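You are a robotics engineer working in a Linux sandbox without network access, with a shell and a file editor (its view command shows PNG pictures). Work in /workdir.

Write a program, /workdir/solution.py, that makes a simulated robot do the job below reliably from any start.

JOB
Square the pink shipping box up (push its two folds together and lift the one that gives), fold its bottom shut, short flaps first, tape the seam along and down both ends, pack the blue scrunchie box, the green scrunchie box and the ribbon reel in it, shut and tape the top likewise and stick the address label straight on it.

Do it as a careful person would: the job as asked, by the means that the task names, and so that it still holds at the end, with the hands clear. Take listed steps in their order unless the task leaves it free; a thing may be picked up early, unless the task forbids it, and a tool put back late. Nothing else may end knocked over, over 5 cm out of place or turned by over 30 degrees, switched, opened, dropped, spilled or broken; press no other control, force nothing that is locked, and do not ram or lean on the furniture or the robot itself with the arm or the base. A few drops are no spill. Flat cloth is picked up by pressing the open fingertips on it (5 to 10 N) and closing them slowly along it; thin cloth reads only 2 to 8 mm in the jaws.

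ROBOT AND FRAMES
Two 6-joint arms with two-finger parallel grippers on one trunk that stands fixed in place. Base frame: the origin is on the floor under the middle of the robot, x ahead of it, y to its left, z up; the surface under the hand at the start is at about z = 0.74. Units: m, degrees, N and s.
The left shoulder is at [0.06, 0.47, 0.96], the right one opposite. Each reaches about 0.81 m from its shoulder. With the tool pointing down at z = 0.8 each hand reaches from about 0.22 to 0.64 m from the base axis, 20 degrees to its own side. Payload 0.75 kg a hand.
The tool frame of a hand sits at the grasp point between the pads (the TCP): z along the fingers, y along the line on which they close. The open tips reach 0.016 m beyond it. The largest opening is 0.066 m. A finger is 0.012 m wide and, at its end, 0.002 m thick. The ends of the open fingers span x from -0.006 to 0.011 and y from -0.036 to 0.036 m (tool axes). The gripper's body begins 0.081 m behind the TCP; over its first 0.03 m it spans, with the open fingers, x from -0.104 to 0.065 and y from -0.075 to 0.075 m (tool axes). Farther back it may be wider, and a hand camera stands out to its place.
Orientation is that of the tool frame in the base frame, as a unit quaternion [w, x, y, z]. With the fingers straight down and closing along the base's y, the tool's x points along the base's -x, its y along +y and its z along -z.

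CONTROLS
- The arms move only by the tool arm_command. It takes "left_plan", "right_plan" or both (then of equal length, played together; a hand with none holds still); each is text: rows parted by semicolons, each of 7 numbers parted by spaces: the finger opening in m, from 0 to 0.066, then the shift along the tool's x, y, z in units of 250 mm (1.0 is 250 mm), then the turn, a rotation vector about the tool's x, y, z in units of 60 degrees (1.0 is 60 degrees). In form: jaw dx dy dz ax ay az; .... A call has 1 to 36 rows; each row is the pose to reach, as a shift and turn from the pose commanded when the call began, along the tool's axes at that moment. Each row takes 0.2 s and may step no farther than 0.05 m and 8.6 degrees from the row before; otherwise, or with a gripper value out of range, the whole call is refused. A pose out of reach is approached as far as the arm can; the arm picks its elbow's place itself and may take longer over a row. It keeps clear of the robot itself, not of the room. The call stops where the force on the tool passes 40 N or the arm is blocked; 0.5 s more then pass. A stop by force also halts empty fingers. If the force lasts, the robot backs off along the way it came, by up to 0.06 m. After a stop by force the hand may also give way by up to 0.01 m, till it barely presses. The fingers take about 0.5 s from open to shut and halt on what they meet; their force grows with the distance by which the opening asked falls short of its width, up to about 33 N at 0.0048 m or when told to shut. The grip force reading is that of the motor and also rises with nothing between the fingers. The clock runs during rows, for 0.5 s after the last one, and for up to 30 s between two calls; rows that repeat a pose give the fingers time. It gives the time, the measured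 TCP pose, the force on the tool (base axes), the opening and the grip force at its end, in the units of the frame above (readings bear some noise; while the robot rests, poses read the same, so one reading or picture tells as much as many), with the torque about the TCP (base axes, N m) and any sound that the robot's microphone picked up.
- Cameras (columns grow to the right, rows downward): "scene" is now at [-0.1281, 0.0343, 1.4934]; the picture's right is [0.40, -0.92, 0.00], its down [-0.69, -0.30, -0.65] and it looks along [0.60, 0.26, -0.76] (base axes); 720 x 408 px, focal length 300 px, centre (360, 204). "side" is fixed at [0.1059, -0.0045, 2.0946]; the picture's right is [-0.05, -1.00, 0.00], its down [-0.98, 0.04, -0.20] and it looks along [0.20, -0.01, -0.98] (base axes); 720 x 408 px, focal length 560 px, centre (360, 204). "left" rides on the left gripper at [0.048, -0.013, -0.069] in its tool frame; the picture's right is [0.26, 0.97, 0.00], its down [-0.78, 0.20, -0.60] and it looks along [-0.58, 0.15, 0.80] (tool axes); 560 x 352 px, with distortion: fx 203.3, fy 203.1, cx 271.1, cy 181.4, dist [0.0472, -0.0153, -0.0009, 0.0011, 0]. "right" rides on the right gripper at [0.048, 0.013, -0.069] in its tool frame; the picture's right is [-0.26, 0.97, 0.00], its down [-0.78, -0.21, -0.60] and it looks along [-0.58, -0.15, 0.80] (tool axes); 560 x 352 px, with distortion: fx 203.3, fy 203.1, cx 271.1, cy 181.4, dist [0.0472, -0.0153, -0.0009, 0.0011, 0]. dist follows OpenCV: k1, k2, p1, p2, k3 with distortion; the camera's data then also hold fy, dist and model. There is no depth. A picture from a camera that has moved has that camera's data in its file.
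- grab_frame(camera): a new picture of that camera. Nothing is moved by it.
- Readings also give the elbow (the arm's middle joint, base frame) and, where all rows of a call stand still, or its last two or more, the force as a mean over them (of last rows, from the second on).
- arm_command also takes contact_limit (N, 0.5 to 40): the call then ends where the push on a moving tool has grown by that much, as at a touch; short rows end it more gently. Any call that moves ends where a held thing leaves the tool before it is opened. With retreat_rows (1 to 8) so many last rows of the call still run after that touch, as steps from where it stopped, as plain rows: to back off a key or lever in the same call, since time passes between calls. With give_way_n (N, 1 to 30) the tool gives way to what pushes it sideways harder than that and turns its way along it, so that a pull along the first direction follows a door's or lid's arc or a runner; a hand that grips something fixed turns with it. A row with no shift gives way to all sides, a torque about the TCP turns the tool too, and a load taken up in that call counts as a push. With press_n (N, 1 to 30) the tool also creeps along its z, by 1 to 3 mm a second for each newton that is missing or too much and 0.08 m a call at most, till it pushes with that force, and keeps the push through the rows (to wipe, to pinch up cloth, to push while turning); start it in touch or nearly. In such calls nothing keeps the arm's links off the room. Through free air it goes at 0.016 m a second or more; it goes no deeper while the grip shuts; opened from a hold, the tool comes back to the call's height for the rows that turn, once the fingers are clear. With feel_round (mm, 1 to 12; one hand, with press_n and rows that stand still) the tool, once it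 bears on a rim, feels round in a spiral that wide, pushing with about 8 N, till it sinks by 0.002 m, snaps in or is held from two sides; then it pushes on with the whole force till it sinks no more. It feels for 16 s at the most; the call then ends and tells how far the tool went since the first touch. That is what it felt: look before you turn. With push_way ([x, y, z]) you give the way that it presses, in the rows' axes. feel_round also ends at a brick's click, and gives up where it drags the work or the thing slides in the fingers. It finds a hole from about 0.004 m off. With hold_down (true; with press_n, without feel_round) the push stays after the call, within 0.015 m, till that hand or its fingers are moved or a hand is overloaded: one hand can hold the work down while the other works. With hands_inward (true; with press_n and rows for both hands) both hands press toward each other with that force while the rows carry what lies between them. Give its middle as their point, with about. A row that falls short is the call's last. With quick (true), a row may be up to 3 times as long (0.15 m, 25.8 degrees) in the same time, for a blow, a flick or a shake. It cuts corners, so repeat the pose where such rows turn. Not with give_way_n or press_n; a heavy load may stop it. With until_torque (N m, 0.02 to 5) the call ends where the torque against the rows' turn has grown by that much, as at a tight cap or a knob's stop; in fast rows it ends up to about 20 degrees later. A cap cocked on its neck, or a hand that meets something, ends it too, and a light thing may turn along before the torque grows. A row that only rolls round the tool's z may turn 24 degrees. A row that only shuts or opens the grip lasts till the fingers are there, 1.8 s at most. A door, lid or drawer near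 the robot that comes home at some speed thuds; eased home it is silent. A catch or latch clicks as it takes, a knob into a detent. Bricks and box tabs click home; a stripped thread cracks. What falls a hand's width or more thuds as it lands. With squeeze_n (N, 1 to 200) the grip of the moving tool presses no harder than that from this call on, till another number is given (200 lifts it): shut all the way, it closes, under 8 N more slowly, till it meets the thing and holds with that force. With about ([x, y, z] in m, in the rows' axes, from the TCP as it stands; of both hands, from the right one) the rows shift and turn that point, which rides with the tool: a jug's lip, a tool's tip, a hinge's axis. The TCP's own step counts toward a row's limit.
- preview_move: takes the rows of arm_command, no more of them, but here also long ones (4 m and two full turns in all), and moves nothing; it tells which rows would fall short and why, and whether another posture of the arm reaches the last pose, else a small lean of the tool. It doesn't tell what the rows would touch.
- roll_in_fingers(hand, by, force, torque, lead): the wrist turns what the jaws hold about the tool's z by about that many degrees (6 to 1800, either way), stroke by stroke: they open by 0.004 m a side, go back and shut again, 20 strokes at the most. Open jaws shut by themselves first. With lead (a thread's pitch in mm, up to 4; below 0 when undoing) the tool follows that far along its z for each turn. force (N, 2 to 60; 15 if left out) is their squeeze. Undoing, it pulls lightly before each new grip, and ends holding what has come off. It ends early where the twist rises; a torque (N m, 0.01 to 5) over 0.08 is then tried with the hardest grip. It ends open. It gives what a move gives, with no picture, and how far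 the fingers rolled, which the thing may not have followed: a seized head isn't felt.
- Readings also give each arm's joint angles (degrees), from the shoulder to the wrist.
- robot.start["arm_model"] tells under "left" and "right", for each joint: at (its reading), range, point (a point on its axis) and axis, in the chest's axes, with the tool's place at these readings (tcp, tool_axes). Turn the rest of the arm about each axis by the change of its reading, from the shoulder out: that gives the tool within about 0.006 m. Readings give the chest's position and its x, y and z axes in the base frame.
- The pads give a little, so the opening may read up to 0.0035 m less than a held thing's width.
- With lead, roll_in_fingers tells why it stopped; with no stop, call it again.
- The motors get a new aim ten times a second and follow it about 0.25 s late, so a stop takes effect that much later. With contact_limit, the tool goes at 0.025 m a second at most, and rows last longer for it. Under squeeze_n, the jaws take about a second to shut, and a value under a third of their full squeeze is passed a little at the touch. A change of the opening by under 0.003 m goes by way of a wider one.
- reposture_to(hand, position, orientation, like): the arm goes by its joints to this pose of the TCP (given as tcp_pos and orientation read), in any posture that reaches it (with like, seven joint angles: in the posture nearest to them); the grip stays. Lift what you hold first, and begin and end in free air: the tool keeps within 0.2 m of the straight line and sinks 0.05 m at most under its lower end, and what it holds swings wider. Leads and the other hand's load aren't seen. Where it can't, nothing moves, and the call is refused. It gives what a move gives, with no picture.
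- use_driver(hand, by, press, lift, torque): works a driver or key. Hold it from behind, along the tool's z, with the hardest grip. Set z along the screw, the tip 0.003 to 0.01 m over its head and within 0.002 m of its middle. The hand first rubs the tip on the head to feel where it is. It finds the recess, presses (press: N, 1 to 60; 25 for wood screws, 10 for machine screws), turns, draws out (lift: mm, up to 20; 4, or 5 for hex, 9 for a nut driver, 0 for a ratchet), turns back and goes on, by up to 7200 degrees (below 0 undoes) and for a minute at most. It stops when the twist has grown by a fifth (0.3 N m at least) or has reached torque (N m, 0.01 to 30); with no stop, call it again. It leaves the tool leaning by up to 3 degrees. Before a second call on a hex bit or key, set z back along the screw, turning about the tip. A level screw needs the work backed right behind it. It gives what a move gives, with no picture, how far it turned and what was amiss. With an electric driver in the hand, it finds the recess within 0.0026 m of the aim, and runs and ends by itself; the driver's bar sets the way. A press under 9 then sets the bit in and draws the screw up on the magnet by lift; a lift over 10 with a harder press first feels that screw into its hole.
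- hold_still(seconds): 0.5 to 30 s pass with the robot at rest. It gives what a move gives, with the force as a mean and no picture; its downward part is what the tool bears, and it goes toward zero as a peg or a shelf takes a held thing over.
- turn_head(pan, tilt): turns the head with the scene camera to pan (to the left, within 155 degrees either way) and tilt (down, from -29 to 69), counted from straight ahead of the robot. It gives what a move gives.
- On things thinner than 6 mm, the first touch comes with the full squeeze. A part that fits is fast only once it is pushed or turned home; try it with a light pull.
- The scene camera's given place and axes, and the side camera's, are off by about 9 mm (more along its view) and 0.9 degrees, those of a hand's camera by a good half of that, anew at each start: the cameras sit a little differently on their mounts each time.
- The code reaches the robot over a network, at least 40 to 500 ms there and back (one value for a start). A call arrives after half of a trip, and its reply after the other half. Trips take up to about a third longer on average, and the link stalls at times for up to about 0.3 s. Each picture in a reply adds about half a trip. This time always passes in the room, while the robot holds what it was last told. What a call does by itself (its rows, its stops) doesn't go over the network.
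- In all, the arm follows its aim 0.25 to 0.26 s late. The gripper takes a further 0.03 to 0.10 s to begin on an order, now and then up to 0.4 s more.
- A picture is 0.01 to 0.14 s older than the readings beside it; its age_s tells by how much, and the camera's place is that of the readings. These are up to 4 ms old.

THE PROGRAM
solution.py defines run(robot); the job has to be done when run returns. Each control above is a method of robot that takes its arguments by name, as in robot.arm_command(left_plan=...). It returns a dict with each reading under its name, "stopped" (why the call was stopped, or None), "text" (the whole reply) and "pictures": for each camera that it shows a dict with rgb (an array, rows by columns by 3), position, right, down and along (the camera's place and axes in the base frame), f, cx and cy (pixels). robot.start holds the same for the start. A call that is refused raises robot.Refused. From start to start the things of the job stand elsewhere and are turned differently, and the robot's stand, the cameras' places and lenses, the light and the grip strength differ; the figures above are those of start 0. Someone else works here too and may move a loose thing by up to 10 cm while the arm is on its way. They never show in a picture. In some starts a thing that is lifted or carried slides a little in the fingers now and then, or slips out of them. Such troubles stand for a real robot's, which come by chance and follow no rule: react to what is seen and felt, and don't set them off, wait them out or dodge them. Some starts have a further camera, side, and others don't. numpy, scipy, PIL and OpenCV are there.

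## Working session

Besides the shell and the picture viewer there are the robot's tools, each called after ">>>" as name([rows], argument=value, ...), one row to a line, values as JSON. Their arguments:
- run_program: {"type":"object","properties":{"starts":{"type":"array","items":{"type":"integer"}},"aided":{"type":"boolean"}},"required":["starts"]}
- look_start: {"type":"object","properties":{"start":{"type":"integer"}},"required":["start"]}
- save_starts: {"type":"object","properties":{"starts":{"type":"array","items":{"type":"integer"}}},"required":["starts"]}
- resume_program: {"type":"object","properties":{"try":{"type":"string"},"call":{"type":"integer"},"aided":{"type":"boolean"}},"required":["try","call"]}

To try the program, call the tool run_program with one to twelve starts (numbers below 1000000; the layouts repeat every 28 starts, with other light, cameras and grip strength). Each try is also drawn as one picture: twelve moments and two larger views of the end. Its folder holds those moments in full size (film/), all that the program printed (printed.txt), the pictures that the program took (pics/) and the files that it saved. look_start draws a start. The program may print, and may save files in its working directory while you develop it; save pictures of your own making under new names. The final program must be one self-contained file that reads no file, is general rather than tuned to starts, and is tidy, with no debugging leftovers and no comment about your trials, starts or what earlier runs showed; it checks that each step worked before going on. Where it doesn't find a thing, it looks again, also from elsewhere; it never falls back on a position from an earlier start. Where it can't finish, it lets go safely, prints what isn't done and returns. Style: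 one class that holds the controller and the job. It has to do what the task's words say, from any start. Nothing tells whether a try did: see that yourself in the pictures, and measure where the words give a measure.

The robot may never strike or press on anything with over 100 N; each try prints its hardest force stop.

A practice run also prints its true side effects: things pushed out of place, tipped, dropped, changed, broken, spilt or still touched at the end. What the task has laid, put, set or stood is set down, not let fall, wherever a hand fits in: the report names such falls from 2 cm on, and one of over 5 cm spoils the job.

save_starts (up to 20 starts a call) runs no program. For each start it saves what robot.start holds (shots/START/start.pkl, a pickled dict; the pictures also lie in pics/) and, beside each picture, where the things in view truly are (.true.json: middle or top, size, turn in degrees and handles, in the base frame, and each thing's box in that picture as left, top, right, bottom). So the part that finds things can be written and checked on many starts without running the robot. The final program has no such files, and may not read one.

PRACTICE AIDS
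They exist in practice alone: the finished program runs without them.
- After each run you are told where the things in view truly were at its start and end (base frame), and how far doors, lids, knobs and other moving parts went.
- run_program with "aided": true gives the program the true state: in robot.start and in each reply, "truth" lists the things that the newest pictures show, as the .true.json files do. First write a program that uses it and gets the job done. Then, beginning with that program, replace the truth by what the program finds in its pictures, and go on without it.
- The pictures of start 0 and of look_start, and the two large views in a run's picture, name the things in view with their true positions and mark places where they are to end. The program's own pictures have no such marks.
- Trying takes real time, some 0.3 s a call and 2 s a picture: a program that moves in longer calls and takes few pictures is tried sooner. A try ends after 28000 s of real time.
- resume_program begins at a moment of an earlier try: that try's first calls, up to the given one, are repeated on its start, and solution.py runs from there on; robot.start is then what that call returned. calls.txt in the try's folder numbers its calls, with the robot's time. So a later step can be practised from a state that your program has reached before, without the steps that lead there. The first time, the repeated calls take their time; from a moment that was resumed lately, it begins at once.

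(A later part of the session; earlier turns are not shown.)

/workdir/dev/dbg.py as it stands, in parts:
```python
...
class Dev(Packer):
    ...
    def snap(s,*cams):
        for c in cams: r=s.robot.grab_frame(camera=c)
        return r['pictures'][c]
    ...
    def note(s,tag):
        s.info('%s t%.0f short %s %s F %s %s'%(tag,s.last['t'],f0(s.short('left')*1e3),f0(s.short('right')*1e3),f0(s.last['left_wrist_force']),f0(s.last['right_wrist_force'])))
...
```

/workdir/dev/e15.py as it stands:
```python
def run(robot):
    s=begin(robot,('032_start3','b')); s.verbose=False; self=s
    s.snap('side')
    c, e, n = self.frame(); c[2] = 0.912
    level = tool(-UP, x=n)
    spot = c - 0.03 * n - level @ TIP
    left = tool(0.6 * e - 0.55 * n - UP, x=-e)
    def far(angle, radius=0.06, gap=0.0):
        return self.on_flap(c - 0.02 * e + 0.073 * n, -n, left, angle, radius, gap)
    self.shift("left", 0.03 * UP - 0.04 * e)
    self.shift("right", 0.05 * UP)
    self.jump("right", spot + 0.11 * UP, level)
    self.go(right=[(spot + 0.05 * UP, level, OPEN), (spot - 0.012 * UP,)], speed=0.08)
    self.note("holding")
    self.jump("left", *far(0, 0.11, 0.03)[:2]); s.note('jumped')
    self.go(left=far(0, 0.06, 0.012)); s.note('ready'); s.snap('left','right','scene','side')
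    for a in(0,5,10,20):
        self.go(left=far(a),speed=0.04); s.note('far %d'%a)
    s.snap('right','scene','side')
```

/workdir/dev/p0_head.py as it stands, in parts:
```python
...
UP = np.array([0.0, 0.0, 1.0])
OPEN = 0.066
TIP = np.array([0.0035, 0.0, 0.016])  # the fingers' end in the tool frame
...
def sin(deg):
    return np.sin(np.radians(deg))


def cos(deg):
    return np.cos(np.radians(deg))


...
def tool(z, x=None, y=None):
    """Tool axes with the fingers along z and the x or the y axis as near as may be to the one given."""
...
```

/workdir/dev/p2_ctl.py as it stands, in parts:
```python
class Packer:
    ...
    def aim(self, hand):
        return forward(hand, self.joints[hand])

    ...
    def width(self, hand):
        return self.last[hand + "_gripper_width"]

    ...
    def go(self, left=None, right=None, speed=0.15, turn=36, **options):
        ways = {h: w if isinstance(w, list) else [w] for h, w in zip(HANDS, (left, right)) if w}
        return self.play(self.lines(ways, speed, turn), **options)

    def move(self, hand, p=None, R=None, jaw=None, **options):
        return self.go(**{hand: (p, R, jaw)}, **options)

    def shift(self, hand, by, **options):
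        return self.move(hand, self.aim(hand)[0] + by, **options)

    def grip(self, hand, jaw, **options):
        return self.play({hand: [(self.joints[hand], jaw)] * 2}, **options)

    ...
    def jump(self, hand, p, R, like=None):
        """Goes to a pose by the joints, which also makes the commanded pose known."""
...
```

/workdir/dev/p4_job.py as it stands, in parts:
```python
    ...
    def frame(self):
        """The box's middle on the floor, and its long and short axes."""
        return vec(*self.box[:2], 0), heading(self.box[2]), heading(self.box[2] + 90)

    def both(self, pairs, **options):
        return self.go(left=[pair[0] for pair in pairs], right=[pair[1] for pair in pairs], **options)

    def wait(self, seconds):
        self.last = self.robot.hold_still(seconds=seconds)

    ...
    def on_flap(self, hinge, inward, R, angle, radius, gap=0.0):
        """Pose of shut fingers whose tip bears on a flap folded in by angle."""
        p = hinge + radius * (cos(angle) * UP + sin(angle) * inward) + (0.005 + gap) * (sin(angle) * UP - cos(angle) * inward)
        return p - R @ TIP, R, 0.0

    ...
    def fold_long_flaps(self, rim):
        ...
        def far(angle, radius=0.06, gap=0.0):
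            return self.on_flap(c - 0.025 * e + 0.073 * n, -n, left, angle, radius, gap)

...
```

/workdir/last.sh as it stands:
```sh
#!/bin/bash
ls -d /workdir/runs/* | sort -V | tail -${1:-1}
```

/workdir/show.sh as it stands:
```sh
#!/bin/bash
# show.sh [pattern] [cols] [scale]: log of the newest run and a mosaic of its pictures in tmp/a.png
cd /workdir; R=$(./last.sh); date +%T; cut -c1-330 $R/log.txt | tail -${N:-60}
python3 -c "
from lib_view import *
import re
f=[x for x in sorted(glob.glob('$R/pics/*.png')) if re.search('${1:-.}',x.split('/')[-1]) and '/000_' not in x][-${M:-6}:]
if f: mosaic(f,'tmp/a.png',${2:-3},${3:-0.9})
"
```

```bash
cd /workdir/dev && cat p0_head.py p2_ctl.py
```

```text
"""Squares, tapes, packs and labels the pink shipping box."""
import re

import cv2
import numpy as np
from scipy.ndimage import map_coordinates
from scipy.optimize import least_squares
from scipy.spatial.transform import Rotation

HANDS = ("left", "right")
TABLE = 0.74
UP = np.array([0.0, 0.0, 1.0])
OPEN = 0.066
TIP = np.array([0.0035, 0.0, 0.016])  # the fingers' end in the tool frame

# Arms: six joints (waist, shoulder, elbow, forearm roll, wrist pitch, wrist roll), in degrees.
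SHOULDER = {"left": np.array([0.06, 0.47, 0.96]), "right": np.array([0.06, -0.47, 0.96])}
MIRROR = {"left": -1, "right": 1}
JOINT_LOW = np.array([-175.0, -104, 2, -175, -105, -175])
JOINT_HIGH = np.array([175.0, 70, 178, 175, 126, 175])
FLANGE = np.array([[0.0, 0, 1], [0, 1, 0], [-1, 0, 0]])
SAG = np.array([0, 0.2, 0.08, 0.55, 0.5, 0])  # degrees per N m
DRAG = np.array([0.2, 0.62, 0.55, 0.28, 0.34, 0.27])  # degrees by which a moving joint trails
DRAG_PER_LOAD = np.array([0, 0.08, 0, 0, 0, 0])


def vec(*parts):
    return np.array(parts, float)


def unit(v):
    v = np.asarray(v, float)
    return v / np.linalg.norm(v, axis=-1, keepdims=True)


def sin(deg):
    return np.sin(np.radians(deg))


def cos(deg):
    return np.cos(np.radians(deg))


def wrap(deg, period=360):
    return (deg + period / 2) % period - period / 2


def heading(deg):
    return vec(cos(deg), sin(deg), 0)


def bearing(v):
    return float(np.degrees(np.arctan2(v[1], v[0])))


def rx(deg):
    return np.array([[1, 0, 0], [0, cos(deg), -sin(deg)], [0, sin(deg), cos(deg)]])


def ry(deg):
    return np.array([[cos(deg), 0, sin(deg)], [0, 1, 0], [-sin(deg), 0, cos(deg)]])


def rz(deg):
    return np.array([[cos(deg), -sin(deg), 0], [sin(deg), cos(deg), 0], [0, 0, 1]])


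def turned(rotvec):
    """Rotation matrix of a rotation vector in degrees."""
    return cv2.Rodrigues(np.radians(np.asarray(rotvec, float)))[0]


def turn_of(matrix):
    """Rotation vector, in degrees, of a rotation matrix."""
    return Rotation.from_matrix(matrix).as_rotvec(degrees=True)


def tool(z, x=None, y=None):
    """Tool axes with the fingers along z and the x or the y axis as near as may be to the one given."""
    z = unit(z)
    if x is None:
        x = np.cross(y, z)
    x = unit(x - z * (z @ x))
    return np.column_stack([x, np.cross(z, x), z])


def blend(a, b, t):
    """The pose a fraction t of the way from pose a to pose b."""
    return a[0] + t * (b[0] - a[0]), a[1] @ turned(t * turn_of(a[1].T @ b[1]))


def links(hand, q):
    """Tool position and axes, elbow, wrist and joint axes of an arm."""
    side = MIRROR[hand]
    waist = rz(side * q[0])
    elbow = SHOULDER[hand] + waist @ ry(q[1]) @ vec(0.06, 0, 0.3)
    forearm = waist @ ry(q[1] + q[2] - 90)
    wrist = elbow + 0.3 * forearm[:, 0]
    pitched = forearm @ rx(side * q[3]) @ ry(q[4])
    axes = [side * UP, waist[:, 1], waist[:, 1], side * forearm[:, 0], pitched[:, 1], side * pitched[:, 0]]
    return wrist + 0.2 * pitched[:, 0], pitched @ rx(side * q[5]) @ FLANGE, elbow, wrist, np.array(axes)


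def forward(hand, q):
    return links(hand, q)[:2]


def inverse(hand, p, R, like=None):
    """Joint angles for a tool pose (the solution nearest to like), or None beyond the arm's reach."""
    side, upper, fore = MIRROR[hand], np.hypot(0.06, 0.3), 0.3
    w = p - 0.2 * R[:, 2] - SHOULDER[hand]
    d = np.linalg.norm(w)
    if not 0.05 < d < upper + fore - 2e-4:
        return None
    rise = np.degrees(np.arcsin(w[2] / d))
    q2 = 78.69 - rise - np.degrees(np.arccos((upper**2 + d * d - fore**2) / (2 * upper * d)))
    pitch = np.degrees(np.arccos((fore**2 + d * d - upper**2) / (2 * fore * d))) - rise
    m = (rz(bearing(w)) @ ry(pitch)).T @ R @ FLANGE.T
    q4, q6 = side * bearing((-m[2, 0], m[1, 0])), side * bearing((m[0, 2], m[0, 1]))
    q = vec(side * bearing(w), q2, pitch - q2 + 90, q4, np.degrees(np.arccos(np.clip(m[0, 0], -1, 1))), q6)
    if like is None:
        return q
    flipped = vec(*q[:3], wrap(q4 + 180), -q[4], wrap(q6 + 180))
    return min(q, flipped, key=lambda option: np.abs(option - like).sum())


def joint_loads(hand, q, carried=None):
    """Torque of gravity on each joint; carried is a held thing's mass and its middle in the tool frame."""
    p, R, elbow, wrist, axes = links(hand, q)
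    shoulder = SHOULDER[hand]
    masses = [(0.79, shoulder + 0.65 * (elbow - shoulder), 1), (0.73, elbow + 0.63 * (wrist - elbow), 2),
              (0.8, wrist + R @ vec(-0.005, 0, 0.08), 5)]
    if carried:
        masses.append((carried[0], p + R @ carried[1], 5))
    pivots = np.array([shoulder, shoulder, elbow, wrist, wrist, wrist])
    loads = np.zeros(6)
    for mass, middle, last in masses:
        arm = middle - pivots
        loads[:last + 1] += (9.81 * mass * (arm[:, 0] * axes[:, 1] - arm[:, 1] * axes[:, 0]))[:last + 1]
    return loads


class Failed(Exception):
    """A step did not work and cannot be mended."""


class Packer:
    def __init__(self, robot):
        self.robot = robot
        self.last = robot.start
        self.offset = {h: np.zeros(6) for h in HANDS}  # true joint angles less the readings
        self.trim = {h: np.zeros((2, 6)) for h in HANDS}  # learnt lag of each joint, going down and up
        self.way = {h: np.zeros(6) for h in HANDS}  # which way each joint last went, -1 to 1
        self.carried = {h: None for h in HANDS}
        self.jaw = {h: OPEN for h in HANDS}
        self.joints = {h: self.read_joints(h) for h in HANDS}  # true angles aimed at
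        self.sent = {h: self.read_pose(h) for h in HANDS}  # the pose that the robot was told
        self.setup()

    # ------------------------------------------------------------------ arm control

    def read_joints(self, hand):
        return np.delete(np.array(self.last[hand + "_joint angles"], float), 2)

    def read_pose(self, hand):
        w, x, y, z = self.last[hand + "_orientation"]
        return vec(*self.last[hand + "_tcp_pos"]), Rotation.from_quat([x, y, z, w]).as_matrix()

    def here(self, hand):
        """Where the tool truly is."""
        q = self.read_joints(hand)
        p, R = forward(hand, q + self.offset[hand])
        return p + self.read_pose(hand)[0] - forward(hand, q)[0], R

    def aim(self, hand):
        return forward(hand, self.joints[hand])

    def short(self, hand):
        """How far the tool lies off its aim: what it touches pushes it this way."""
        return self.here(hand)[0] - self.aim(hand)[0]

    def width(self, hand):
        return self.last[hand + "_gripper_width"]

    def command_for(self, hand, q, way):
        """The pose to ask for so that the soft joints come to the true angles q."""
        loads = joint_loads(hand, q, self.carried[hand])
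        down, up = self.trim[hand]
        lag = SAG * loads - way * (DRAG + DRAG_PER_LOAD * np.abs(loads)) + (up + down + way * (up - down)) / 2
        asked = q - self.offset[hand] - lag
        asked[2] = max(asked[2], 14.0)
        return forward(hand, asked)

    def reach(self, hand, p, R, like=None):
        q = inverse(hand, p, R, like)
        if q is None or np.any(q - self.offset[hand] < JOINT_LOW) or np.any(q - self.offset[hand] > JOINT_HIGH):
            raise Failed(f"the {hand} hand cannot reach {np.round(p, 3)}")
        return q

    def play(self, tracks, **options):
        """Runs tracks (hand: list of true joint angles and opening) together. False if the robot stopped."""
        count = max(len(track) for track in tracks.values())
        state = {h: (self.sent[h], self.joints[h], self.way[h], self.jaw[h]) for h in tracks}
        rows = []
        for k in range(count):
            goal, parts = {}, 1
            for hand, track in tracks.items():
                q, jaw = track[min(k, len(track) - 1)]
                pose, before, way, _ = state[hand]
                way = np.clip(way + 6 * (q - before) / DRAG, -1, 1)
                goal[hand] = (self.command_for(hand, q, way), q, way, jaw)
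                parts = max(parts, np.linalg.norm(goal[hand][0][0] - pose[0]) / 0.048,
                            np.linalg.norm(turn_of(pose[1].T @ goal[hand][0][1])) / 8.4)
            parts = int(np.ceil(parts))
            for i in range(1, parts + 1):
                rows.append({h: (blend(state[h][0], goal[h][0], i / parts), *goal[h][1:]) for h in tracks})
            state = goal
        calls = int(np.ceil(len(rows) / 36))
        for k in range(calls):
            if not self.send(rows[k * len(rows) // calls:(k + 1) * len(rows) // calls], options):
                return False
        return True

    def send(self, rows, options):
        plans, begun = {}, dict(self.sent)
        for hand in rows[0]:
            p0, R0 = self.sent[hand]
            numbers = [(jaw, *(R0.T @ (p - p0) / 0.25), *(turn_of(R0.T @ R) / 60))
                       for (p, R), _, _, jaw in (row[hand] for row in rows)]
            plans[hand + "_plan"] = "; ".join(" ".join(f"{x:.5f}" for x in row) for row in numbers)
        self.last = self.robot.arm_command(**plans, **options)
        for hand in rows[0]:
            self.sent[hand], self.joints[hand], self.way[hand], self.jaw[hand] = rows[-1][hand]
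        self.trace(rows[0])
        if not self.last["stopped"]:
            return True
        for hand in rows[0]:
            self.joints[hand] = self.read_joints(hand) + self.offset[hand]
            self.way[hand] = np.zeros(6)
            self.sent[hand] = self.command_for(hand, self.joints[hand], self.way[hand])
        return False

    def lines(self, ways, speed, turn):
        """Tracks for straight lines through (position, axes, opening); None or left out means unchanged."""
        now = {h: (*self.aim(h), self.jaw[h]) for h in ways}
        q = {h: self.joints[h] for h in ways}
        tracks = {h: [] for h in ways}
        for k in range(max(len(way) for way in ways.values())):
            goal, steps = {}, 1
            for hand, way in ways.items():
                given = (*(way[k] if k < len(way) else ()), None, None, None)
                goal[hand] = tuple(old if new is None else new for old, new in zip(now[hand], given))
                steps = max(steps, np.linalg.norm(goal[hand][0] - now[hand][0]) / (0.2 * speed),
                            np.linalg.norm(turn_of(now[hand][1].T @ goal[hand][1])) / (0.2 * turn))
            steps = int(np.ceil(steps - 1e-6))
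            for hand in ways:
                for i in range(1, steps + 1):
                    q[hand] = self.reach(hand, *blend(now[hand], goal[hand], i / steps), q[hand])
                    tracks[hand].append((q[hand], goal[hand][2]))
            now = goal
        return tracks

    def go(self, left=None, right=None, speed=0.15, turn=36, **options):
        ways = {h: w if isinstance(w, list) else [w] for h, w in zip(HANDS, (left, right)) if w}
        return self.play(self.lines(ways, speed, turn), **options)

    def move(self, hand, p=None, R=None, jaw=None, **options):
        return self.go(**{hand: (p, R, jaw)}, **options)

    def shift(self, hand, by, **options):
        return self.move(hand, self.aim(hand)[0] + by, **options)

    def grip(self, hand, jaw, **options):
        return self.play({hand: [(self.joints[hand], jaw)] * 2}, **options)

    def learn(self, *hands):
        """After a move through free air: takes what each joint still lags into its trim."""
        for hand in hands:
            error = np.clip(self.read_joints(hand) + self.offset[hand] - self.joints[hand], -0.6, 0.6)
            self.trim[hand][0] += 0.6 * error * (self.way[hand] < -0.9)
            self.trim[hand][1] += 0.6 * error * (self.way[hand] > 0.9)

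    def jump(self, hand, p, R, like=None):
        """Goes to a pose by the joints, which also makes the commanded pose known."""
        q = self.reach(hand, p, R, like)
        way = np.sign(q - self.joints[hand])
        pose = self.command_for(hand, q, way)
        x, y, z, w = Rotation.from_matrix(pose[1]).as_quat()
        self.last = self.robot.reposture_to(hand=hand, position=pose[0].tolist(),
                                            orientation=[float(v) for v in (w, x, y, z)],
                                            like=np.insert(q - self.offset[hand], 2, 0).tolist())
        self.sent[hand], self.joints[hand], self.way[hand] = pose, q, way
        self.trace([hand])
```

```bash
cd /workdir/dev && cat p4_job.py dbg.py e14.py dry.py
```

```text
    # ------------------------------------------------------------------ the box

    def frame(self):
        """The box's middle on the floor, and its long and short axes."""
        return vec(*self.box[:2], 0), heading(self.box[2]), heading(self.box[2] + 90)

    def both(self, pairs, **options):
        return self.go(left=[pair[0] for pair in pairs], right=[pair[1] for pair in pairs], **options)

    def wait(self, seconds):
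        self.last = self.robot.hold_still(seconds=seconds)

    def overbend(self, begun, place):
        """With both short flaps in the jaws: turns them past square and back, and sets the box at place."""
        was = self.box.copy()

        def poses(angle, part):
            self.box = was + part * (place - was)
            c, e, _ = self.frame()
            t = heading(self.box[2] + angle)
            c[2] = 0.962
            return (c - 0.105 * e, tool(t * sin(20 - 20 * part) - UP * cos(20 - 20 * part), x=-t)), (c + 0.105 * e, tool(-UP, x=-t))

        self.both([poses(begun + k * (148 - begun), min(1, 1.5 * k)) for k in np.linspace(0, 1, 7)[1:]], turn=30)
        self.wait(2)
        self.both([poses(120, 1), poses(93, 1)], turn=30)
        self.play({h: [(self.joints[h], 0.03)] * 3 for h in HANDS})
        self.go(**{h: (self.aim(h)[0] + 0.055 * UP,) for h in HANDS})

    def on_flap(self, hinge, inward, R, angle, radius, gap=0.0):
        """Pose of shut fingers whose tip bears on a flap folded in by angle."""
        p = hinge + radius * (cos(angle) * UP + sin(angle) * inward) + (0.005 + gap) * (sin(angle) * UP - cos(angle) * inward)
        return p - R @ TIP, R, 0.0

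    def fold_short_flaps(self, rim):
        c, e, n = self.frame()
        c[2] = rim - 0.0035

        def poses(angle, radius=0.045, gap=0.0):
            lean = np.interp(angle, [90, 150], [25, 10])
            return [self.on_flap(c - 0.102 * d, d, tool(d * sin(lean) - UP * cos(lean), x=-n), angle, radius, gap) for d in (e, -e)]

        self.both([poses(0, 0.1, 0.015), poses(0, 0.045, 0.012)])
        self.both([poses(angle) for angle in np.linspace(0, 135, 8)], speed=0.1)
        self.wait(10)
        self.both([poses(angle) for angle in (110, 85, 60)], speed=0.1)
        self.go(left=(self.aim("left")[0] + 0.07 * UP - 0.05 * e,), right=(self.aim("right")[0] + 0.02 * UP,))

    def fold_long_flaps(self, rim):
        c, e, n = self.frame()
        c[2] = rim
        level = tool(-UP, x=n)
        spot = c - 0.025 * n - level @ TIP
        left = tool(0.6 * e - 0.55 * n - UP, x=-e)
        right = tool(-0.4 * e + 0.5 * n - UP, x=e)

        def far(angle, radius=0.06, gap=0.0):
            return self.on_flap(c - 0.025 * e + 0.073 * n, -n, left, angle, radius, gap)

        def near(angle, radius=0.06, gap=0.0):
            return self.on_flap(c + 0.025 * e - 0.073 * n, n, right, angle, radius, gap)

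        self.shift("left", 0.03 * UP - 0.04 * e)
        self.shift("right", 0.05 * UP)
        self.jump("right", spot + 0.11 * UP, level)
        self.go(right=[(spot + 0.05 * UP, level, 0.03), (spot + 0.002 * UP,)], speed=0.08)
        self.grip("right", OPEN)
        self.note("spread %.1f" % (1e3 * self.width("right")))
        self.move("right", spot - 0.022 * UP, speed=0.05)
        self.note("holding %.1f" % (1e3 * self.width("right")))
        self.jump("left", *far(0, 0.11, 0.03)[:2])
        self.go(left=[far(0, 0.06, 0.012)] + [far(angle) for angle in (0, 15, 30)], speed=0.08)
        self.note("far 30")
        self.go(left=[far(angle) for angle in (45, 65)], speed=0.08)
        self.note("far 65")
        self.grip("right", 0.02)
        self.go(right=[(spot + 0.1 * UP,), (spot + 0.11 * UP + 0.02 * e - 0.05 * n, tool(-UP, x=n + 0.5 * e), 0.0)])
        self.note("left alone")
        self.go(left=[far(angle, radius) for angle, radius in ((80, 0.055), (92, 0.05))] + [far(92, 0.05, -0.012)], speed=0.08)
        self.note("far 100")
        self.jump("right", *near(0, 0.11, 0.03)[:2])
        self.go(right=[near(0, 0.06, 0.012)] + [near(angle) for angle in (0, 20, 40, 60)], speed=0.08)
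        self.note("near 60")
        self.go(right=[near(80), near(92), near(92, gap=-0.008)], speed=0.08)
        self.note("near 97")
        self.wait(8)
        self.both([(far(angle, 0.05), near(angle)) for angle in (75, 55, 35)], speed=0.1)
        self.go(left=(self.aim("left")[0] + 0.05 * UP - 0.03 * e,), right=(self.aim("right")[0] + 0.06 * UP + 0.05 * e,))
        self.note("free")

    def hold_flaps(self, rim):
        c, e, n = self.frame()
        R = tool(e * sin(35) - UP * cos(35), x=-e)
        spot = c - 0.03 * e + rim * UP - R @ TIP
        self.go(left=[(spot + 0.07 * UP, R, OPEN), (spot - 0.003 * UP,)], speed=0.1)
        self.note("held")


import pickle, time, os, builtins
_LOG=[]
def log(*a):
    if not _LOG: _LOG.append(open('log.txt','w'))
    builtins.print(*a,file=_LOG[0],flush=True)
def f3(v): return '['+' '.join('%.3f'%x for x in v)+']'
def f1(v): return '['+' '.join('%.1f'%x for x in v)+']'
def f0(v): return '['+' '.join('%.0f'%x for x in v)+']'
DOWN=np.diag([-1.,1,-1])
class Counted:
    def __init__(s,r,n=0): s._r=r; s.n=n; s.start=r.start; s.Refused=r.Refused; s.truth=r.start.get('truth')
    def __getattr__(s,k):
        f=getattr(s._r,k)
        def g(**kw):
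            s.n+=1; o=f(**kw)
            if 'truth' in o: s.truth=o['truth']
            return o
        return g
class Dev(Packer):
    def setup(s):
        if hasattr(Packer,'setup'): Packer.setup(s)
    verbose=True
    def trace(s,hs):
        r=s.last
        for h in hs if s.verbose or r['stopped'] else ():
            p,R=s.aim(h); p2,R2=s.here(h)
            log('#%d t%.0f'%(s.robot.n,r['t']),h[0],f3(p),'e',f1((p2-p)*1e3),f1(turn_of(R2@R.T)),'F',f0(r[h+'_wrist_force']),'w%.1f'%(1e3*r[h+'_gripper_width']),'q',f0(s.read_joints(h)))
        extra=[l for l in r['text'].split('\n') if not l.startswith(('t:','left_','right_','chest','head','left joints','right joints','truth','stops so far'))]
        if extra: log('   >>',' | '.join(extra)[:420])
    def snap(s,*cams):
        for c in cams: r=s.robot.grab_frame(camera=c)
        return r['pictures'][c]
    def T(s,name):
        l=[t for t in s.robot.truth or [] if t['name']==name]; return l[0] if l else None
    def info(s,tag='',cam=None):
        if cam: s.snap(cam)
        o=[]
        for t in s.robot.truth or []:
            n=t['name']
            if n=='pink shipping box': o.append('BOX %s yaw %s tilt %s'%(f3(t['centre']),t['yaw'],t['tilt']))
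            elif n.startswith('pink') and 'now' in t: o.append('%s=%g'%(n.split()[3][0].upper()+n.split()[4][0],t['now']+0.0)) if abs(t['now'])>0.15 and n[-9:] not in('back wall','ight wall') else None
            elif 'tape' in n: o.append('%s %s yaw %s tilt %s'%(n,t.get('centre'),t.get('yaw'),t.get('tilt')))
        log('   ',tag,' '.join(sorted(o,key=lambda x:(len(x)<12,x[1],x))))
    def note(s,tag):
        s.info('%s t%.0f short %s %s F %s %s'%(tag,s.last['t'],f0(s.short('left')*1e3),f0(s.short('right')*1e3),f0(s.last['left_wrist_force']),f0(s.last['right_wrist_force'])))
    def true_box(s):
        s.snap('side'); b=s.T('pink shipping box'); e=heading(b['yaw'])
        s.box=vec(*(vec(*b['centre'])+0.075*np.cross(UP,e))[:2],b['yaw'])
    def save(s,name):
        log('== checkpoint',name,'call',s.robot.n)
        pickle.dump((s.robot.n,{k:v for k,v in s.__dict__.items() if k not in('robot','last')}|{'_truth':s.robot.truth}),open('ck_%s.pkl'%name,'wb'))
def begin(robot,ck=None):
    s=Dev(Counted(robot))
    if ck:
        n,d=pickle.load(open('/workdir/runs/%s/ck_%s.pkl'%ck,'rb')); s.robot.n=n; s.__dict__.update(d)
    return s
def run(robot):
    s=begin(robot,('032_start3','b')); s.verbose=False
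    s.snap('side')
    s.fold_long_flaps(0.912); s.snap('scene','side'); s.save('c')
    if 'DRY' not in os.environ: s.true_box()
    s.hold_flaps(0.912); s.snap('scene','left','side'); s.save('d')
"""dry.py run ck : runs ../solution.py on an ideal robot from a checkpoint (truth frozen), to catch reach errors"""
import sys,pickle,runpy,os,numpy as np,json
from scipy.spatial.transform import Rotation
os.environ['DRY']='1'; os.chdir('/workdir/tmp'); G=runpy.run_path('../solution.py')
n,d=pickle.load(open('/workdir/runs/%s/ck_%s.pkl'%tuple(sys.argv[1:3]),'rb'))
class M:
    class Refused(Exception): pass
    def __init__(s):
        s.pose=dict(d['sent']); s.q={h:d['joints'][h].copy() for h in G['HANDS']}; s.jaw=dict(d['jaw']); s.t=0
        s.truth=d.get('_truth') or json.loads(os.environ.get('TRUTH','[]')); s.start=s.rep()
    def rep(s):
        r={'t':s.t,'stopped':None,'text':'','truth':s.truth,'pictures':{c:None for c in('left','right','scene','side')}}
        for h in G['HANDS']:
            p,R=s.pose[h]; q=G['inverse'](h,p,R,s.q[h])
            if q is None: print('ROBOT CANNOT REACH',h,p); q=s.q[h]
            s.q[h]=q; x,y,z,w=Rotation.from_matrix(R).as_quat()
            r.update({h+'_tcp_pos':list(p),h+'_orientation':[w,x,y,z],h+'_joint angles':list(np.insert(q,2,0)),h+'_gripper_width':s.jaw[h],h+'_wrist_force':[0,0,0],h+'_grip_force':0})
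        return r
    def arm_command(s,left_plan=None,right_plan=None,**k):
        for h,pl in(('left',left_plan),('right',right_plan)):
            if not pl: continue
            p,R=s.pose[h]; rows=np.array([[float(x) for x in r.split()] for r in pl.split(';')])
            for r in rows:
                s.pose[h]=(p+R@r[1:4]*0.25,R@G['turned'](r[4:]*60)); s.jaw[h]=r[0]; q=s.q[h]; s.rep()
                if np.abs(s.q[h]-q).max()>30: print('JOINT JUMP',h,q.round(),s.q[h].round())
        s.t+=0.2*len(rows)+0.5; return s.rep()
    def reposture_to(s,hand,position,orientation,like):
        w,x,y,z=orientation; s.pose[hand]=(np.array(position),Rotation.from_quat([x,y,z,w]).as_matrix()); s.q[hand]=np.delete(like,2); s.t+=2; return s.rep()
    def __getattr__(s,k): return lambda **kw:s.rep()
m=M(); G['run'](m); print('dry ok, t %.0f'%m.t)
```

>>> resume_program(try="032_start3", call=77, aided=true)

```text
start 3: the program ran to its end; ended at 175 s after 26 calls; force stops 1, the hardest at 45 N; side effects: order box left bottom is still touched; picture: runs/034_start3/film.png
truly, at the start (base frame, m): pink shipping box middle [0.402, 0.024, 0.742], turned -85.0 degrees; scrunchie box middle [0.341, 0.204, 0.757], turned -80.0 degrees; pink shipping box inside top [0.36, 0.02, 0.818], turned -85.0 degrees; scrunchie box middle [0.426, 0.267, 0.757], turned -85.0 degrees; ribbon reel middle [0.524, 0.184, 0.753], turned -153.0 degrees; address label middle [0.596, 0.204, 0.816], turned -77.0 degrees; pink shipping box left bottom flap middle [0.317, 0.047, 0.748], turned to 0.0 degrees (shut 90.0, open 0.0); pink shipping box front bottom flap middle [0.316, 0.017, 0.742], turned to 0.0 degrees (shut 90.0, open 0.0); pink shipping box back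 bottom flap middle [0.328, -0.133, 0.751], turned to 0.0 degrees (shut 90.0, open 0.0); pink shipping box left wall middle [0.399, 0.054, 0.748], turned to 2.0 degrees (shut 90.0, open 0.0); pink shipping box back wall middle [0.414, -0.126, 0.751], turned to 178.0 degrees (shut 90.0, open 0.0); pink shipping box left top flap middle [0.481, 0.06, 0.748], turned to 0.0 degrees (shut 90.0, open 0.0); pink shipping box front top flap middle [0.488, 0.031, 0.742], turned to 0.0 degrees (shut 90.0, open 0.0); pink shipping box back top flap middle [0.5, -0.119, 0.751], turned to 0.0 degrees (shut 90.0, open 0.0); label feeder middle [0.647, 0.216, 0.777], turned -77.0 degrees; yellow rag middle [0.543, 0.608, 0.863], its own corners [[0.454, 0.68, 0.863], [0.472, 0.523, 0.863], [0.628, 0.538, 0.866], [0.611, 0.694, 0.863]], 100% lying open
truly, at the end (base frame, m): pink shipping box middle [0.279, -0.17, 0.864], turned -33.0 degrees; scrunchie box middle [0.338, 0.217, 0.757], turned -80.0 degrees; pink shipping box inside top [0.32, -0.105, 0.906], turned -33.0 degrees; scrunchie box middle [0.426, 0.267, 0.757], turned -85.0 degrees; ribbon reel middle [0.524, 0.184, 0.753], turned -153.0 degrees; address label middle [0.596, 0.204, 0.816], turned -77.0 degrees; pink shipping box left bottom flap middle [0.263, -0.068, 0.915], turned to 80.1 degrees (shut 90.0, open 0.0); pink shipping box back bottom flap middle [0.363, -0.041, 0.95], turned to -0.4 degrees (shut 90.0, open 0.0); pink shipping box front bottom flap middle [0.279, -0.169, 0.95], turned to 1.0 degrees (shut 90.0, open 0.0); pink shipping box right bottom flap middle [0.38, -0.143, 0.919], turned to 74.1 degrees (shut 90.0, open 0.0); pink shipping box left wall middle [0.231, -0.048, 0.864], turned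 to 89.4 degrees (shut 90.0, open 0.0); pink shipping box back wall middle [0.363, -0.041, 0.864], turned to 90.6 degrees (shut 90.0, open 0.0); pink shipping box right wall middle [0.411, -0.163, 0.864], turned to 89.4 degrees (shut 90.0, open 0.0); pink shipping box left top flap middle [0.231, -0.047, 0.782], turned to -0.6 degrees (shut 90.0, open 0.0); pink shipping box back top flap middle [0.363, -0.042, 0.778], turned to 1.0 degrees (shut 90.0, open 0.0); pink shipping box front top flap middle [0.279, -0.17, 0.778], turned to -0.3 degrees (shut 90.0, open 0.0)
truly, parts that move: pink shipping box left bottom flap turns from 90 (shut) to 0 (open) degrees: 0 at the start, 0 to 80.1 on the way, 80.1 at the end; pink shipping box front bottom flap turns from 90 (shut) to 0 (open) degrees: 0 at the start, -0.3 to 10.7 on the way, 1 at the end; pink shipping box back bottom flap turns from 90 (shut) to 0 (open) degrees: 0 at the start, -1 to 4.3 on the way, -0.4 at the end; pink shipping box left wall turns from 90 (shut) to 0 (open) degrees: 2 at the start, 2 to 89.6 on the way, 89.4 at the end; pink shipping box back wall turns from 90 (shut) to 0 (open) degrees: 178 at the start, 90.4 to 178 on the way, 90.6 at the end; pink shipping box left top flap turns from 90 (shut) to 0 (open) degrees: 0 at the start, -0.7 to 0 on the way, -0.6 at the end; pink shipping box front top flap turns from 90 (shut) to 0 (open) degrees: 0 at the start, -4.6 to 2.3 on the way, -0.3 at the end; pink shipping box back top flap turns from 90 (shut) to 0 (open) degrees: 0 at the start, -2.4 to 5.1 on the way, 1 at the end
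```

```bash
cd /workdir && ./show.sh . 3 0.9
```

```text
12:49:40
    spread 59.5 t137 short [3 2 3] [1 1 12] F [1 -5 -0] [0 -1 20] BOX [0.300 -0.122 0.864] yaw -46.0 tilt 90 Bb=-0.6 Fb=-0.3 Lb=64.4 Rb=62.9 Bt=0.9 Ft=-0.4 Lt=-0.7 Lw=88.3
    holding 54.9 t139 short [3 3 3] [5 5 31] F [2 -5 -1] [3 2 32] BOX [0.304 -0.119 0.864] yaw -46.0 tilt 90 Bb=-0.6 Fb=-0.3 Lb=68.7 Rb=67.6 Bt=5.1 Ft=-4.6 Lt=-0.7 Lw=88.3
    far 30 t143 short [31 22 5] [3 3 29] F [10 15 7] [-2 -3 40] BOX [0.303 -0.120 0.864] yaw -46.0 tilt 90 Bb=4.2 Fb=-0.3 Lb=70.4 Rb=69.2 Bt=3.6 Ft=-3.2 Lt=-0.7 Lw=88.5
   >> left hand out of reach, approached as far as the arm can: row 3 (row 3: the arm would meet the other arm; short by 0.007 m and 0.0 degrees)
    far 65 t145 short [55 35 17] [3 3 28] F [18 15 12] [-4 -4 35] BOX [0.302 -0.121 0.864] yaw -46.0 tilt 90 Bb=4.3 Fb=-0.3 Lb=70.9 Rb=69.7 Bt=3 Ft=-2.5 Lt=-0.6 Lw=88.6
    left alone t149 short [7 3 8] [-1 -0 1] F [1 -0 2] [8 11 4] BOX [0.277 -0.174 0.864] yaw -34.0 tilt 90 Bb=-0.9 Fb=-0.3 Lb=77.1 Rb=74.1 Bt=-1.3 Lt=-0.6 Rt=-1.1 Lw=87.3
    far 100 t151 short [4 3 9] [-1 -1 1] F [2 -2 4] [6 11 4] BOX [0.277 -0.174 0.864] yaw -34.0 tilt 90 Bb=-0.4 Fb=-0.3 Lb=77.1 Rb=74.1 Bt=-1.3 Lt=-0.6 Rt=-1.1 Lw=87.3
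    near 60 t156 short [4 4 7] [-1 1 0] F [1 -0 3] [-7 -8 1] BOX [0.278 -0.173 0.864] yaw -34.0 tilt 90 Bb=-0.4 Fb=0.2 Lb=77.1 Rb=74.1 Bt=-0.3 Lt=-0.6 Rt=-1.1 Lw=87.4
#93 t157 r [0.358 -0.107 0.921] e [4.9 7.9 45.9] [3.9 -2.3 -1.5] F [-1 -3 5] w0.0 q [44 9 106 31 38 -114]
   >> stopped in row 4 (right hand): the force on the tool passed its limit at 45 N (the readings are from after the stop); the commanded pose is now the measured one
    near 97 t157 short [7 5 6] [-0 -0 1] F [2 0 0] [-1 -3 5] BOX [0.280 -0.170 0.864] yaw -34.0 tilt 90 Bb=-0.4 Fb=10.7 Lb=77.3 Rb=74.2 Bt=2.4 Lt=-0.6 Rt=-1.1 Lw=89.6
    free t170 short [7 4 17] [-1 1 -2] F [8 -9 1] [-0 0 -7] BOX [0.280 -0.171 0.864] yaw -33.0 tilt 90 Bb=-0.4 Fb=1 Lb=75.3 Rb=74.1 Bt=1 Ft=-0.3 Rt=-1.1 Lw=89.4
== checkpoint c call 98
    held t174 short [7 3 19] [-1 0 1] F [1 -2 6] [0 3 -5] BOX [0.279 -0.170 0.864] yaw -33.0 tilt 90 Bb=-0.4 Fb=1 Lb=79.6 Rb=74.1 Bt=1 Ft=-0.3 Lt=-0.6 Lw=89.4
== checkpoint d call 103
```

View /workdir/runs/034_start3/film.png

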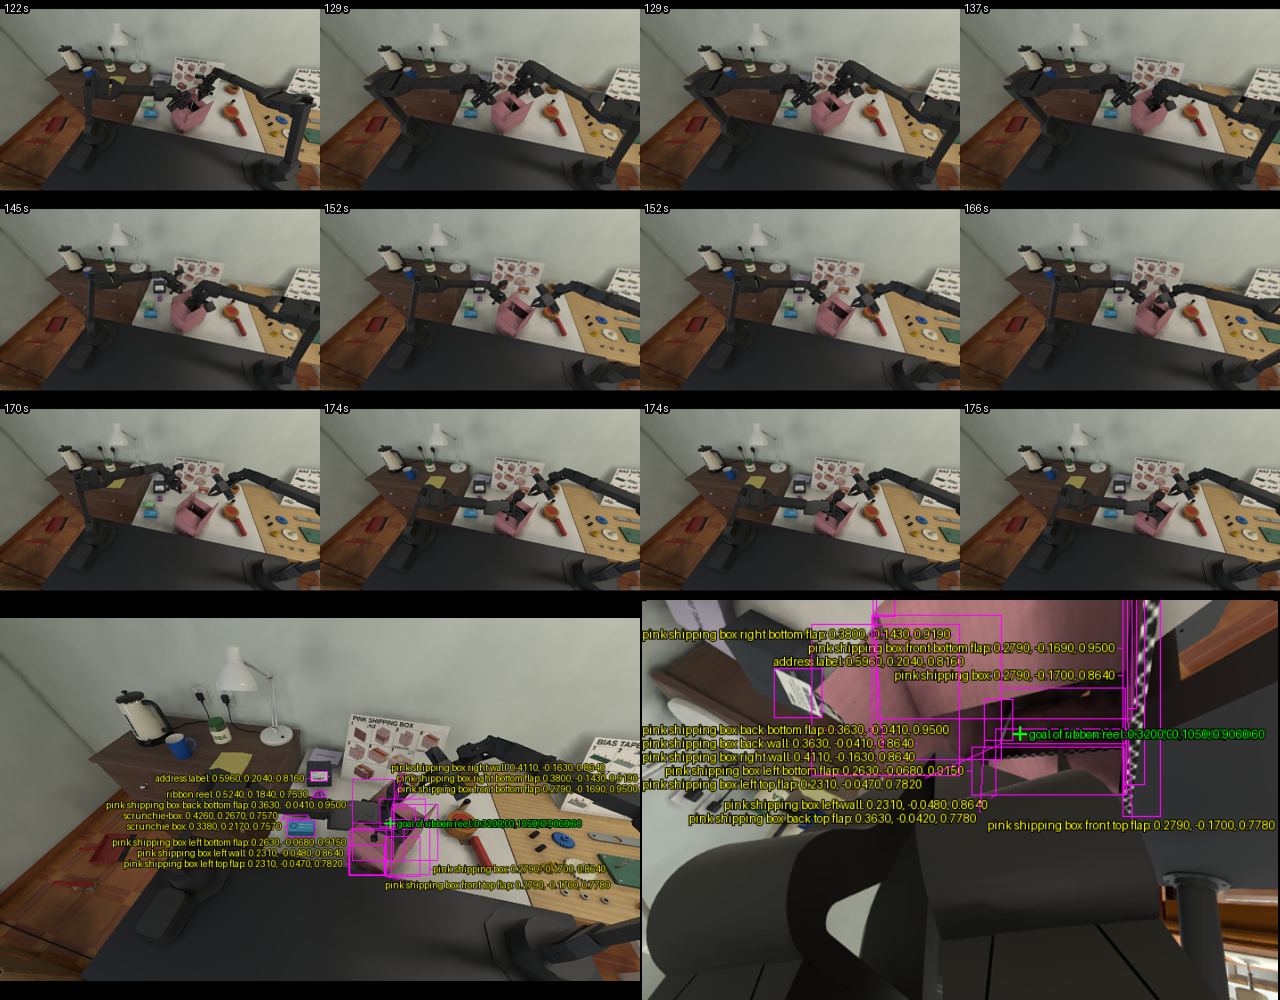

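```bash
cd /workdir/dev && python3 - <<'E'
s=open('p4_job.py').read()
a=s.index('        self.go(right=[(spot + 0.05 * UP, level, 0.03)')
b=s.index('        self.jump("left", *far(0, 0.11, 0.03)[:2])')
s=s[:a]+'''        self.go(right=[(spot + 0.05 * UP, level, 0.046), (spot - 0.01 * UP,)], speed=0.06)
        self.note("in %.1f" % (1e3 * self.width("right")))
        self.move("right", spot - 0.027 * UP, speed=0.05)
        self.note("wedged %.1f" % (1e3 * self.width("right")))
        self.grip("right", 0.054)
        self.note("holding %.1f" % (1e3 * self.width("right")))
'''+s[b:]
s=s.replace("spot = c - 0.025 * n - level @ TIP","spot = c - 0.03 * n - level @ TIP").replace("self.on_flap(c - 0.025 * e + 0.073 * n","self.on_flap(c - 0.04 * e + 0.073 * n").replace("for angle in (45, 65)]","for angle in (45, 60)]")
open('p4_job.py','w').write(s)
E
../mk.sh p0_head.py p2_ctl.py p4_job.py dbg.py e14.py; python3 dry.py 032_start3 b | tail -3
```

```text
dry ok, t 29
```

>>> resume_program(try="032_start3", call=77, aided=true)

```text
start 3: the program ran to its end; ended at 172 s after 26 calls; force stops 1, the hardest at 40 N; side effects: order box back bottom is still touched; order box left bottom is still touched; picture: runs/035_start3/film.png
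truly, at the start (base frame, m): pink shipping box middle [0.402, 0.024, 0.742], turned -85.0 degrees; scrunchie box middle [0.341, 0.204, 0.757], turned -80.0 degrees; pink shipping box inside top [0.36, 0.02, 0.818], turned -85.0 degrees; scrunchie box middle [0.426, 0.267, 0.757], turned -85.0 degrees; ribbon reel middle [0.524, 0.184, 0.753], turned -153.0 degrees; address label middle [0.596, 0.204, 0.816], turned -77.0 degrees; pink shipping box left bottom flap middle [0.317, 0.047, 0.748], turned to 0.0 degrees (shut 90.0, open 0.0); pink shipping box front bottom flap middle [0.316, 0.017, 0.742], turned to 0.0 degrees (shut 90.0, open 0.0); pink shipping box back bottom flap middle [0.328, -0.133, 0.751], turned to 0.0 degrees (shut 90.0, open 0.0); pink shipping box left wall middle [0.399, 0.054, 0.748], turned to 2.0 degrees (shut 90.0, open 0.0); pink shipping box back wall middle [0.414, -0.126, 0.751], turned to 178.0 degrees (shut 90.0, open 0.0); pink shipping box left top flap middle [0.481, 0.06, 0.748], turned to 0.0 degrees (shut 90.0, open 0.0); pink shipping box front top flap middle [0.488, 0.031, 0.742], turned to 0.0 degrees (shut 90.0, open 0.0); pink shipping box back top flap middle [0.5, -0.119, 0.751], turned to 0.0 degrees (shut 90.0, open 0.0); label feeder middle [0.647, 0.216, 0.777], turned -77.0 degrees; yellow rag middle [0.543, 0.608, 0.863], its own corners [[0.454, 0.68, 0.863], [0.472, 0.523, 0.863], [0.628, 0.538, 0.866], [0.611, 0.694, 0.863]], 100% lying open
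truly, at the end (base frame, m): pink shipping box middle [0.285, -0.222, 0.864], turned -10.0 degrees; scrunchie box middle [0.338, 0.217, 0.757], turned -80.0 degrees; pink shipping box inside top [0.299, -0.146, 0.906], turned -10.0 degrees; scrunchie box middle [0.426, 0.267, 0.757], turned -85.0 degrees; ribbon reel middle [0.524, 0.184, 0.753], turned -153.0 degrees; address label middle [0.596, 0.204, 0.816], turned -77.0 degrees; pink shipping box back bottom flap middle [0.319, -0.072, 0.95], turned to 1.3 degrees (shut 90.0, open 0.0); pink shipping box left bottom flap middle [0.234, -0.136, 0.915], turned to 80.4 degrees (shut 90.0, open 0.0); pink shipping box back wall middle [0.319, -0.072, 0.864], turned to 92.4 degrees (shut 90.0, open 0.0); pink shipping box right bottom flap middle [0.371, -0.158, 0.918], turned to 74.5 degrees (shut 90.0, open 0.0); pink shipping box left wall middle [0.197, -0.127, 0.864], turned to 87.6 degrees (shut 90.0, open 0.0); pink shipping box front bottom flap middle [0.285, -0.221, 0.95], turned to 1.2 degrees (shut 90.0, open 0.0); pink shipping box right wall middle [0.407, -0.166, 0.864], turned to 87.6 degrees (shut 90.0, open 0.0); pink shipping box back top flap middle [0.319, -0.071, 0.778], turned to -0.7 degrees (shut 90.0, open 0.0); pink shipping box left top flap middle [0.197, -0.127, 0.781], turned to -0.6 degrees (shut 90.0, open 0.0); pink shipping box front top flap middle [0.285, -0.221, 0.778], turned to 1.1 degrees (shut 90.0, open 0.0)
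truly, parts that move: pink shipping box left bottom flap turns from 90 (shut) to 0 (open) degrees: 0 at the start, 0 to 117.8 on the way, 80.4 at the end; pink shipping box front bottom flap turns from 90 (shut) to 0 (open) degrees: 0 at the start, -2.3 to 10.5 on the way, 1.2 at the end; pink shipping box back bottom flap turns from 90 (shut) to 0 (open) degrees: 0 at the start, -1.4 to 5.5 on the way, 1.3 at the end; pink shipping box left wall turns from 90 (shut) to 0 (open) degrees: 2 at the start, 2 to 89.8 on the way, 87.6 at the end; pink shipping box back wall turns from 90 (shut) to 0 (open) degrees: 178 at the start, 90.2 to 178 on the way, 92.4 at the end; pink shipping box left top flap turns from 90 (shut) to 0 (open) degrees: 0 at the start, -0.7 to 0 on the way, -0.6 at the end; pink shipping box front top flap turns from 90 (shut) to 0 (open) degrees: 0 at the start, -1 to 7.8 on the way, 1.1 at the end; pink shipping box back top flap turns from 90 (shut) to 0 (open) degrees: 0 at the start, -0.7 to 2.2 on the way, -0.7 at the end
```

```bash
cd /workdir && ./show.sh . 3 0.9
```

```text
12:55:08
    in 44.5 t132 short [2 2 3] [-1 0 3] F [3 -8 0] [2 4 9] BOX [0.298 -0.123 0.864] yaw -47.0 tilt 90 Bb=-0.6 Fb=-0.3 Lb=82.9 Rb=77.5 Ft=0.7 Lt=-0.7 Rt=-1.3 Lw=87.8
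    wedged 42.3 t133 short [2 2 3] [-1 -0 2] F [4 -7 0] [2 2 4] BOX [0.299 -0.125 0.864] yaw -46.0 tilt 90 Bb=-0.6 Fb=-0.3 Lb=97.1 Rb=91.7 Ft=0.7 Lt=-0.7 Rt=-1.3 Lw=88.1
    holding 53.3 t135 short [2 2 3] [-2 -0 -0] F [2 -6 0] [1 2 5] BOX [0.298 -0.125 0.880] yaw -46.0 tilt 88 Bb=-0.6 Fb=-0.8 Lb=117.8 Rb=101.8 Bt=-0.2 Ft=0.6 Lt=-0.7 Lw=87.9
    far 30 t140 short [9 6 3] [-2 -1 -2] F [5 3 6] [-2 -1 3] BOX [0.294 -0.137 0.872] yaw -42.0 tilt 86 Bb=5.5 Fb=-1.3 Lb=116.5 Rb=100.9 Bt=-0.2 Ft=0.7 Lt=-0.7 Lw=87.4
    far 65 t141 short [10 5 8] [-2 -2 -2] F [4 4 9] [-0 -3 2] BOX [0.297 -0.153 0.859] yaw -33.0 tilt 77 Bb=2.8 Fb=-1.3 Lb=116.3 Rb=103.2 Bt=-0.2 Ft=7.8 Lt=-0.7 Lw=87.4
    left alone t146 short [1 -0 1] [-1 -1 2] F [1 0 3] [7 10 4] BOX [0.289 -0.177 0.864] yaw -22.0 tilt 90 Fb=-1.3 Lb=75.3 Rb=74.9 Bt=-0.2 Lt=-0.7 Rt=-1.1 Lw=87.3
    far 100 t147 short [0 -1 2] [-1 -1 1] F [1 -2 4] [7 11 4] BOX [0.289 -0.179 0.864] yaw -22.0 tilt 90 Bb=0.3 Fb=-1.3 Lb=75.3 Rb=74.9 Bt=-0.3 Lt=-0.7 Rt=-1.1 Lw=87.4
    near 60 t152 short [1 -0 0] [-1 0 -1] F [-0 1 3] [-8 -7 -1] BOX [0.289 -0.179 0.864] yaw -22.0 tilt 90 Bb=0.3 Fb=-1.3 Lb=75.3 Rb=74.9 Bt=-0.3 Lt=-0.7 Rt=-1.1 Lw=87.4
#93 t154 r [0.358 -0.107 0.921] e [3.1 9.4 40.4] [3.7 -1.9 -1.5] F [0 -0 5] w0.0 q [44 9 106 31 38 -114]
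   >> stopped in row 4 (right hand): the force on the tool passed its limit at 40 N (the readings are from after the stop); the commanded pose is now the measured one
    near 97 t154 short [4 2 -1] [0 -1 1] F [-0 0 0] [0 -0 5] BOX [0.290 -0.174 0.864] yaw -23.0 tilt 90 Bb=0.3 Fb=10.5 Lb=75.8 Rb=74.6 Bt=2.2 Lt=-0.7 Rt=-1.1 Lw=89.8
    free t166 short [3 1 10] [-1 -0 -1] F [8 -10 0] [1 0 -6] BOX [0.290 -0.175 0.864] yaw -22.0 tilt 90 Bb=0.3 Fb=1.4 Lb=75.3 Rb=74.6 Bt=1.8 Ft=-1 Rt=-1.1 Lw=89.8
== checkpoint c call 98
    held t170 short [5 -2 17] [0 -1 2] F [1 -8 12] [1 1 -4] BOX [0.286 -0.221 0.864] yaw -10.0 tilt 90 Bb=1.4 Fb=1.2 Lb=80.7 Rb=74.5 Bt=-0.3 Ft=0.9 Lt=-0.6 Lw=87.7
== checkpoint d call 103
```

```bash
cd /workdir/dev && python3 - <<'E'
s=open('p4_job.py').read()
a=s.index('    def fold_long_flaps')
b=s.index('    def hold_flaps')
s=s[:a]+'''    def fold_long_flaps(self, rim):
        c, e, n = self.frame()
        c[2] = rim
        level = tool(-UP, x=n)
        spot = c - 0.035 * n - level @ TIP
        left = tool(0.9 * e - 0.45 * n - UP, x=-e)
        right = tool(-0.5 * e + 0.6 * n - UP, x=e)

        def pinch(angle, back=0.0):
            out = cos(angle) * UP - sin(angle) * n
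            R = tool(cos(28) * e - sin(28) * out, x=-out)
            return c + 0.075 * n - 0.085 * e + 0.048 * out - back * R[:, 2] - 0.002 * UP, R

        def far(angle, radius=0.06, gap=0.0):
            return self.on_flap(c - 0.06 * e + 0.073 * n, -n, left, angle, radius, gap)

        def near(angle, radius=0.06, gap=0.0):
            return self.on_flap(c - 0.0 * e - 0.073 * n, n, right, angle, radius, gap)

        self.shift("left", 0.03 * UP - 0.04 * e)
        self.shift("right", 0.05 * UP)
        self.jump("right", spot + 0.11 * UP, level)
        self.go(left=[(*pinch(0, 0.06), 0.03)], right=[(spot + 0.05 * UP, level, OPEN)])
        self.go(left=[pinch(0)], right=[(spot - 0.007 * UP,)], speed=0.08)
        self.grip("left", 0)
        self.note("holding %.1f" % (1e3 * self.width("left")))
        self.go(left=[pinch(angle) for angle in (15, 30)], turn=25)
        self.note("far 30 %.1f" % (1e3 * self.width("left")))
        self.go(left=[pinch(angle) for angle in (45, 60, 72)], turn=25)
        self.note("far 72 %.1f" % (1e3 * self.width("left")))
        self.snap("scene")
        self.go(left=[pinch(55), pinch(38), (None, None, 0.02), (None, None, 0.02), pinch(38, 0.06)], turn=30)
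        self.note("let go")
        self.go(left=[(self.aim("left")[0] + 0.05 * UP + 0.03 * n,), far(30, 0.06, 0.025)] + [far(angle) for angle in (35, 55, 75, 90)], speed=0.1)
        self.note("far 90")
        self.go(left=[far(90, gap=-0.01)], speed=0.05)
        self.go(right=[(spot + 0.1 * UP,), (spot + 0.11 * UP + 0.02 * e - 0.05 * n, tool(-UP, x=n + 0.5 * e), 0.0)])
        self.note("left alone")
        self.jump("right", *near(0, 0.11, 0.03)[:2])
        self.go(right=[near(0, 0.06, 0.012)] + [near(angle) for angle in (0, 15, 30)], speed=0.08)
        self.note("near 30")
        self.go(right=[near(angle) for angle in (45, 60)], speed=0.08)
        self.note("near 60")
        self.go(right=[near(80), near(92), near(92, gap=-0.008)], speed=0.08)
        self.note("near 97")
        self.wait(8)
        self.both([(far(angle), near(angle)) for angle in (75, 55, 35)], speed=0.1)
        self.go(left=(self.aim("left")[0] + 0.05 * UP - 0.03 * e,), right=(self.aim("right")[0] + 0.06 * UP + 0.05 * e,))
        self.note("free")

'''+s[b:]
open('p4_job.py','w').write(s)
E
../mk.sh p0_head.py p2_ctl.py p4_job.py dbg.py e14.py; python3 dry.py 032_start3 b | tail -3
```

```text
dry ok, t 35
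```

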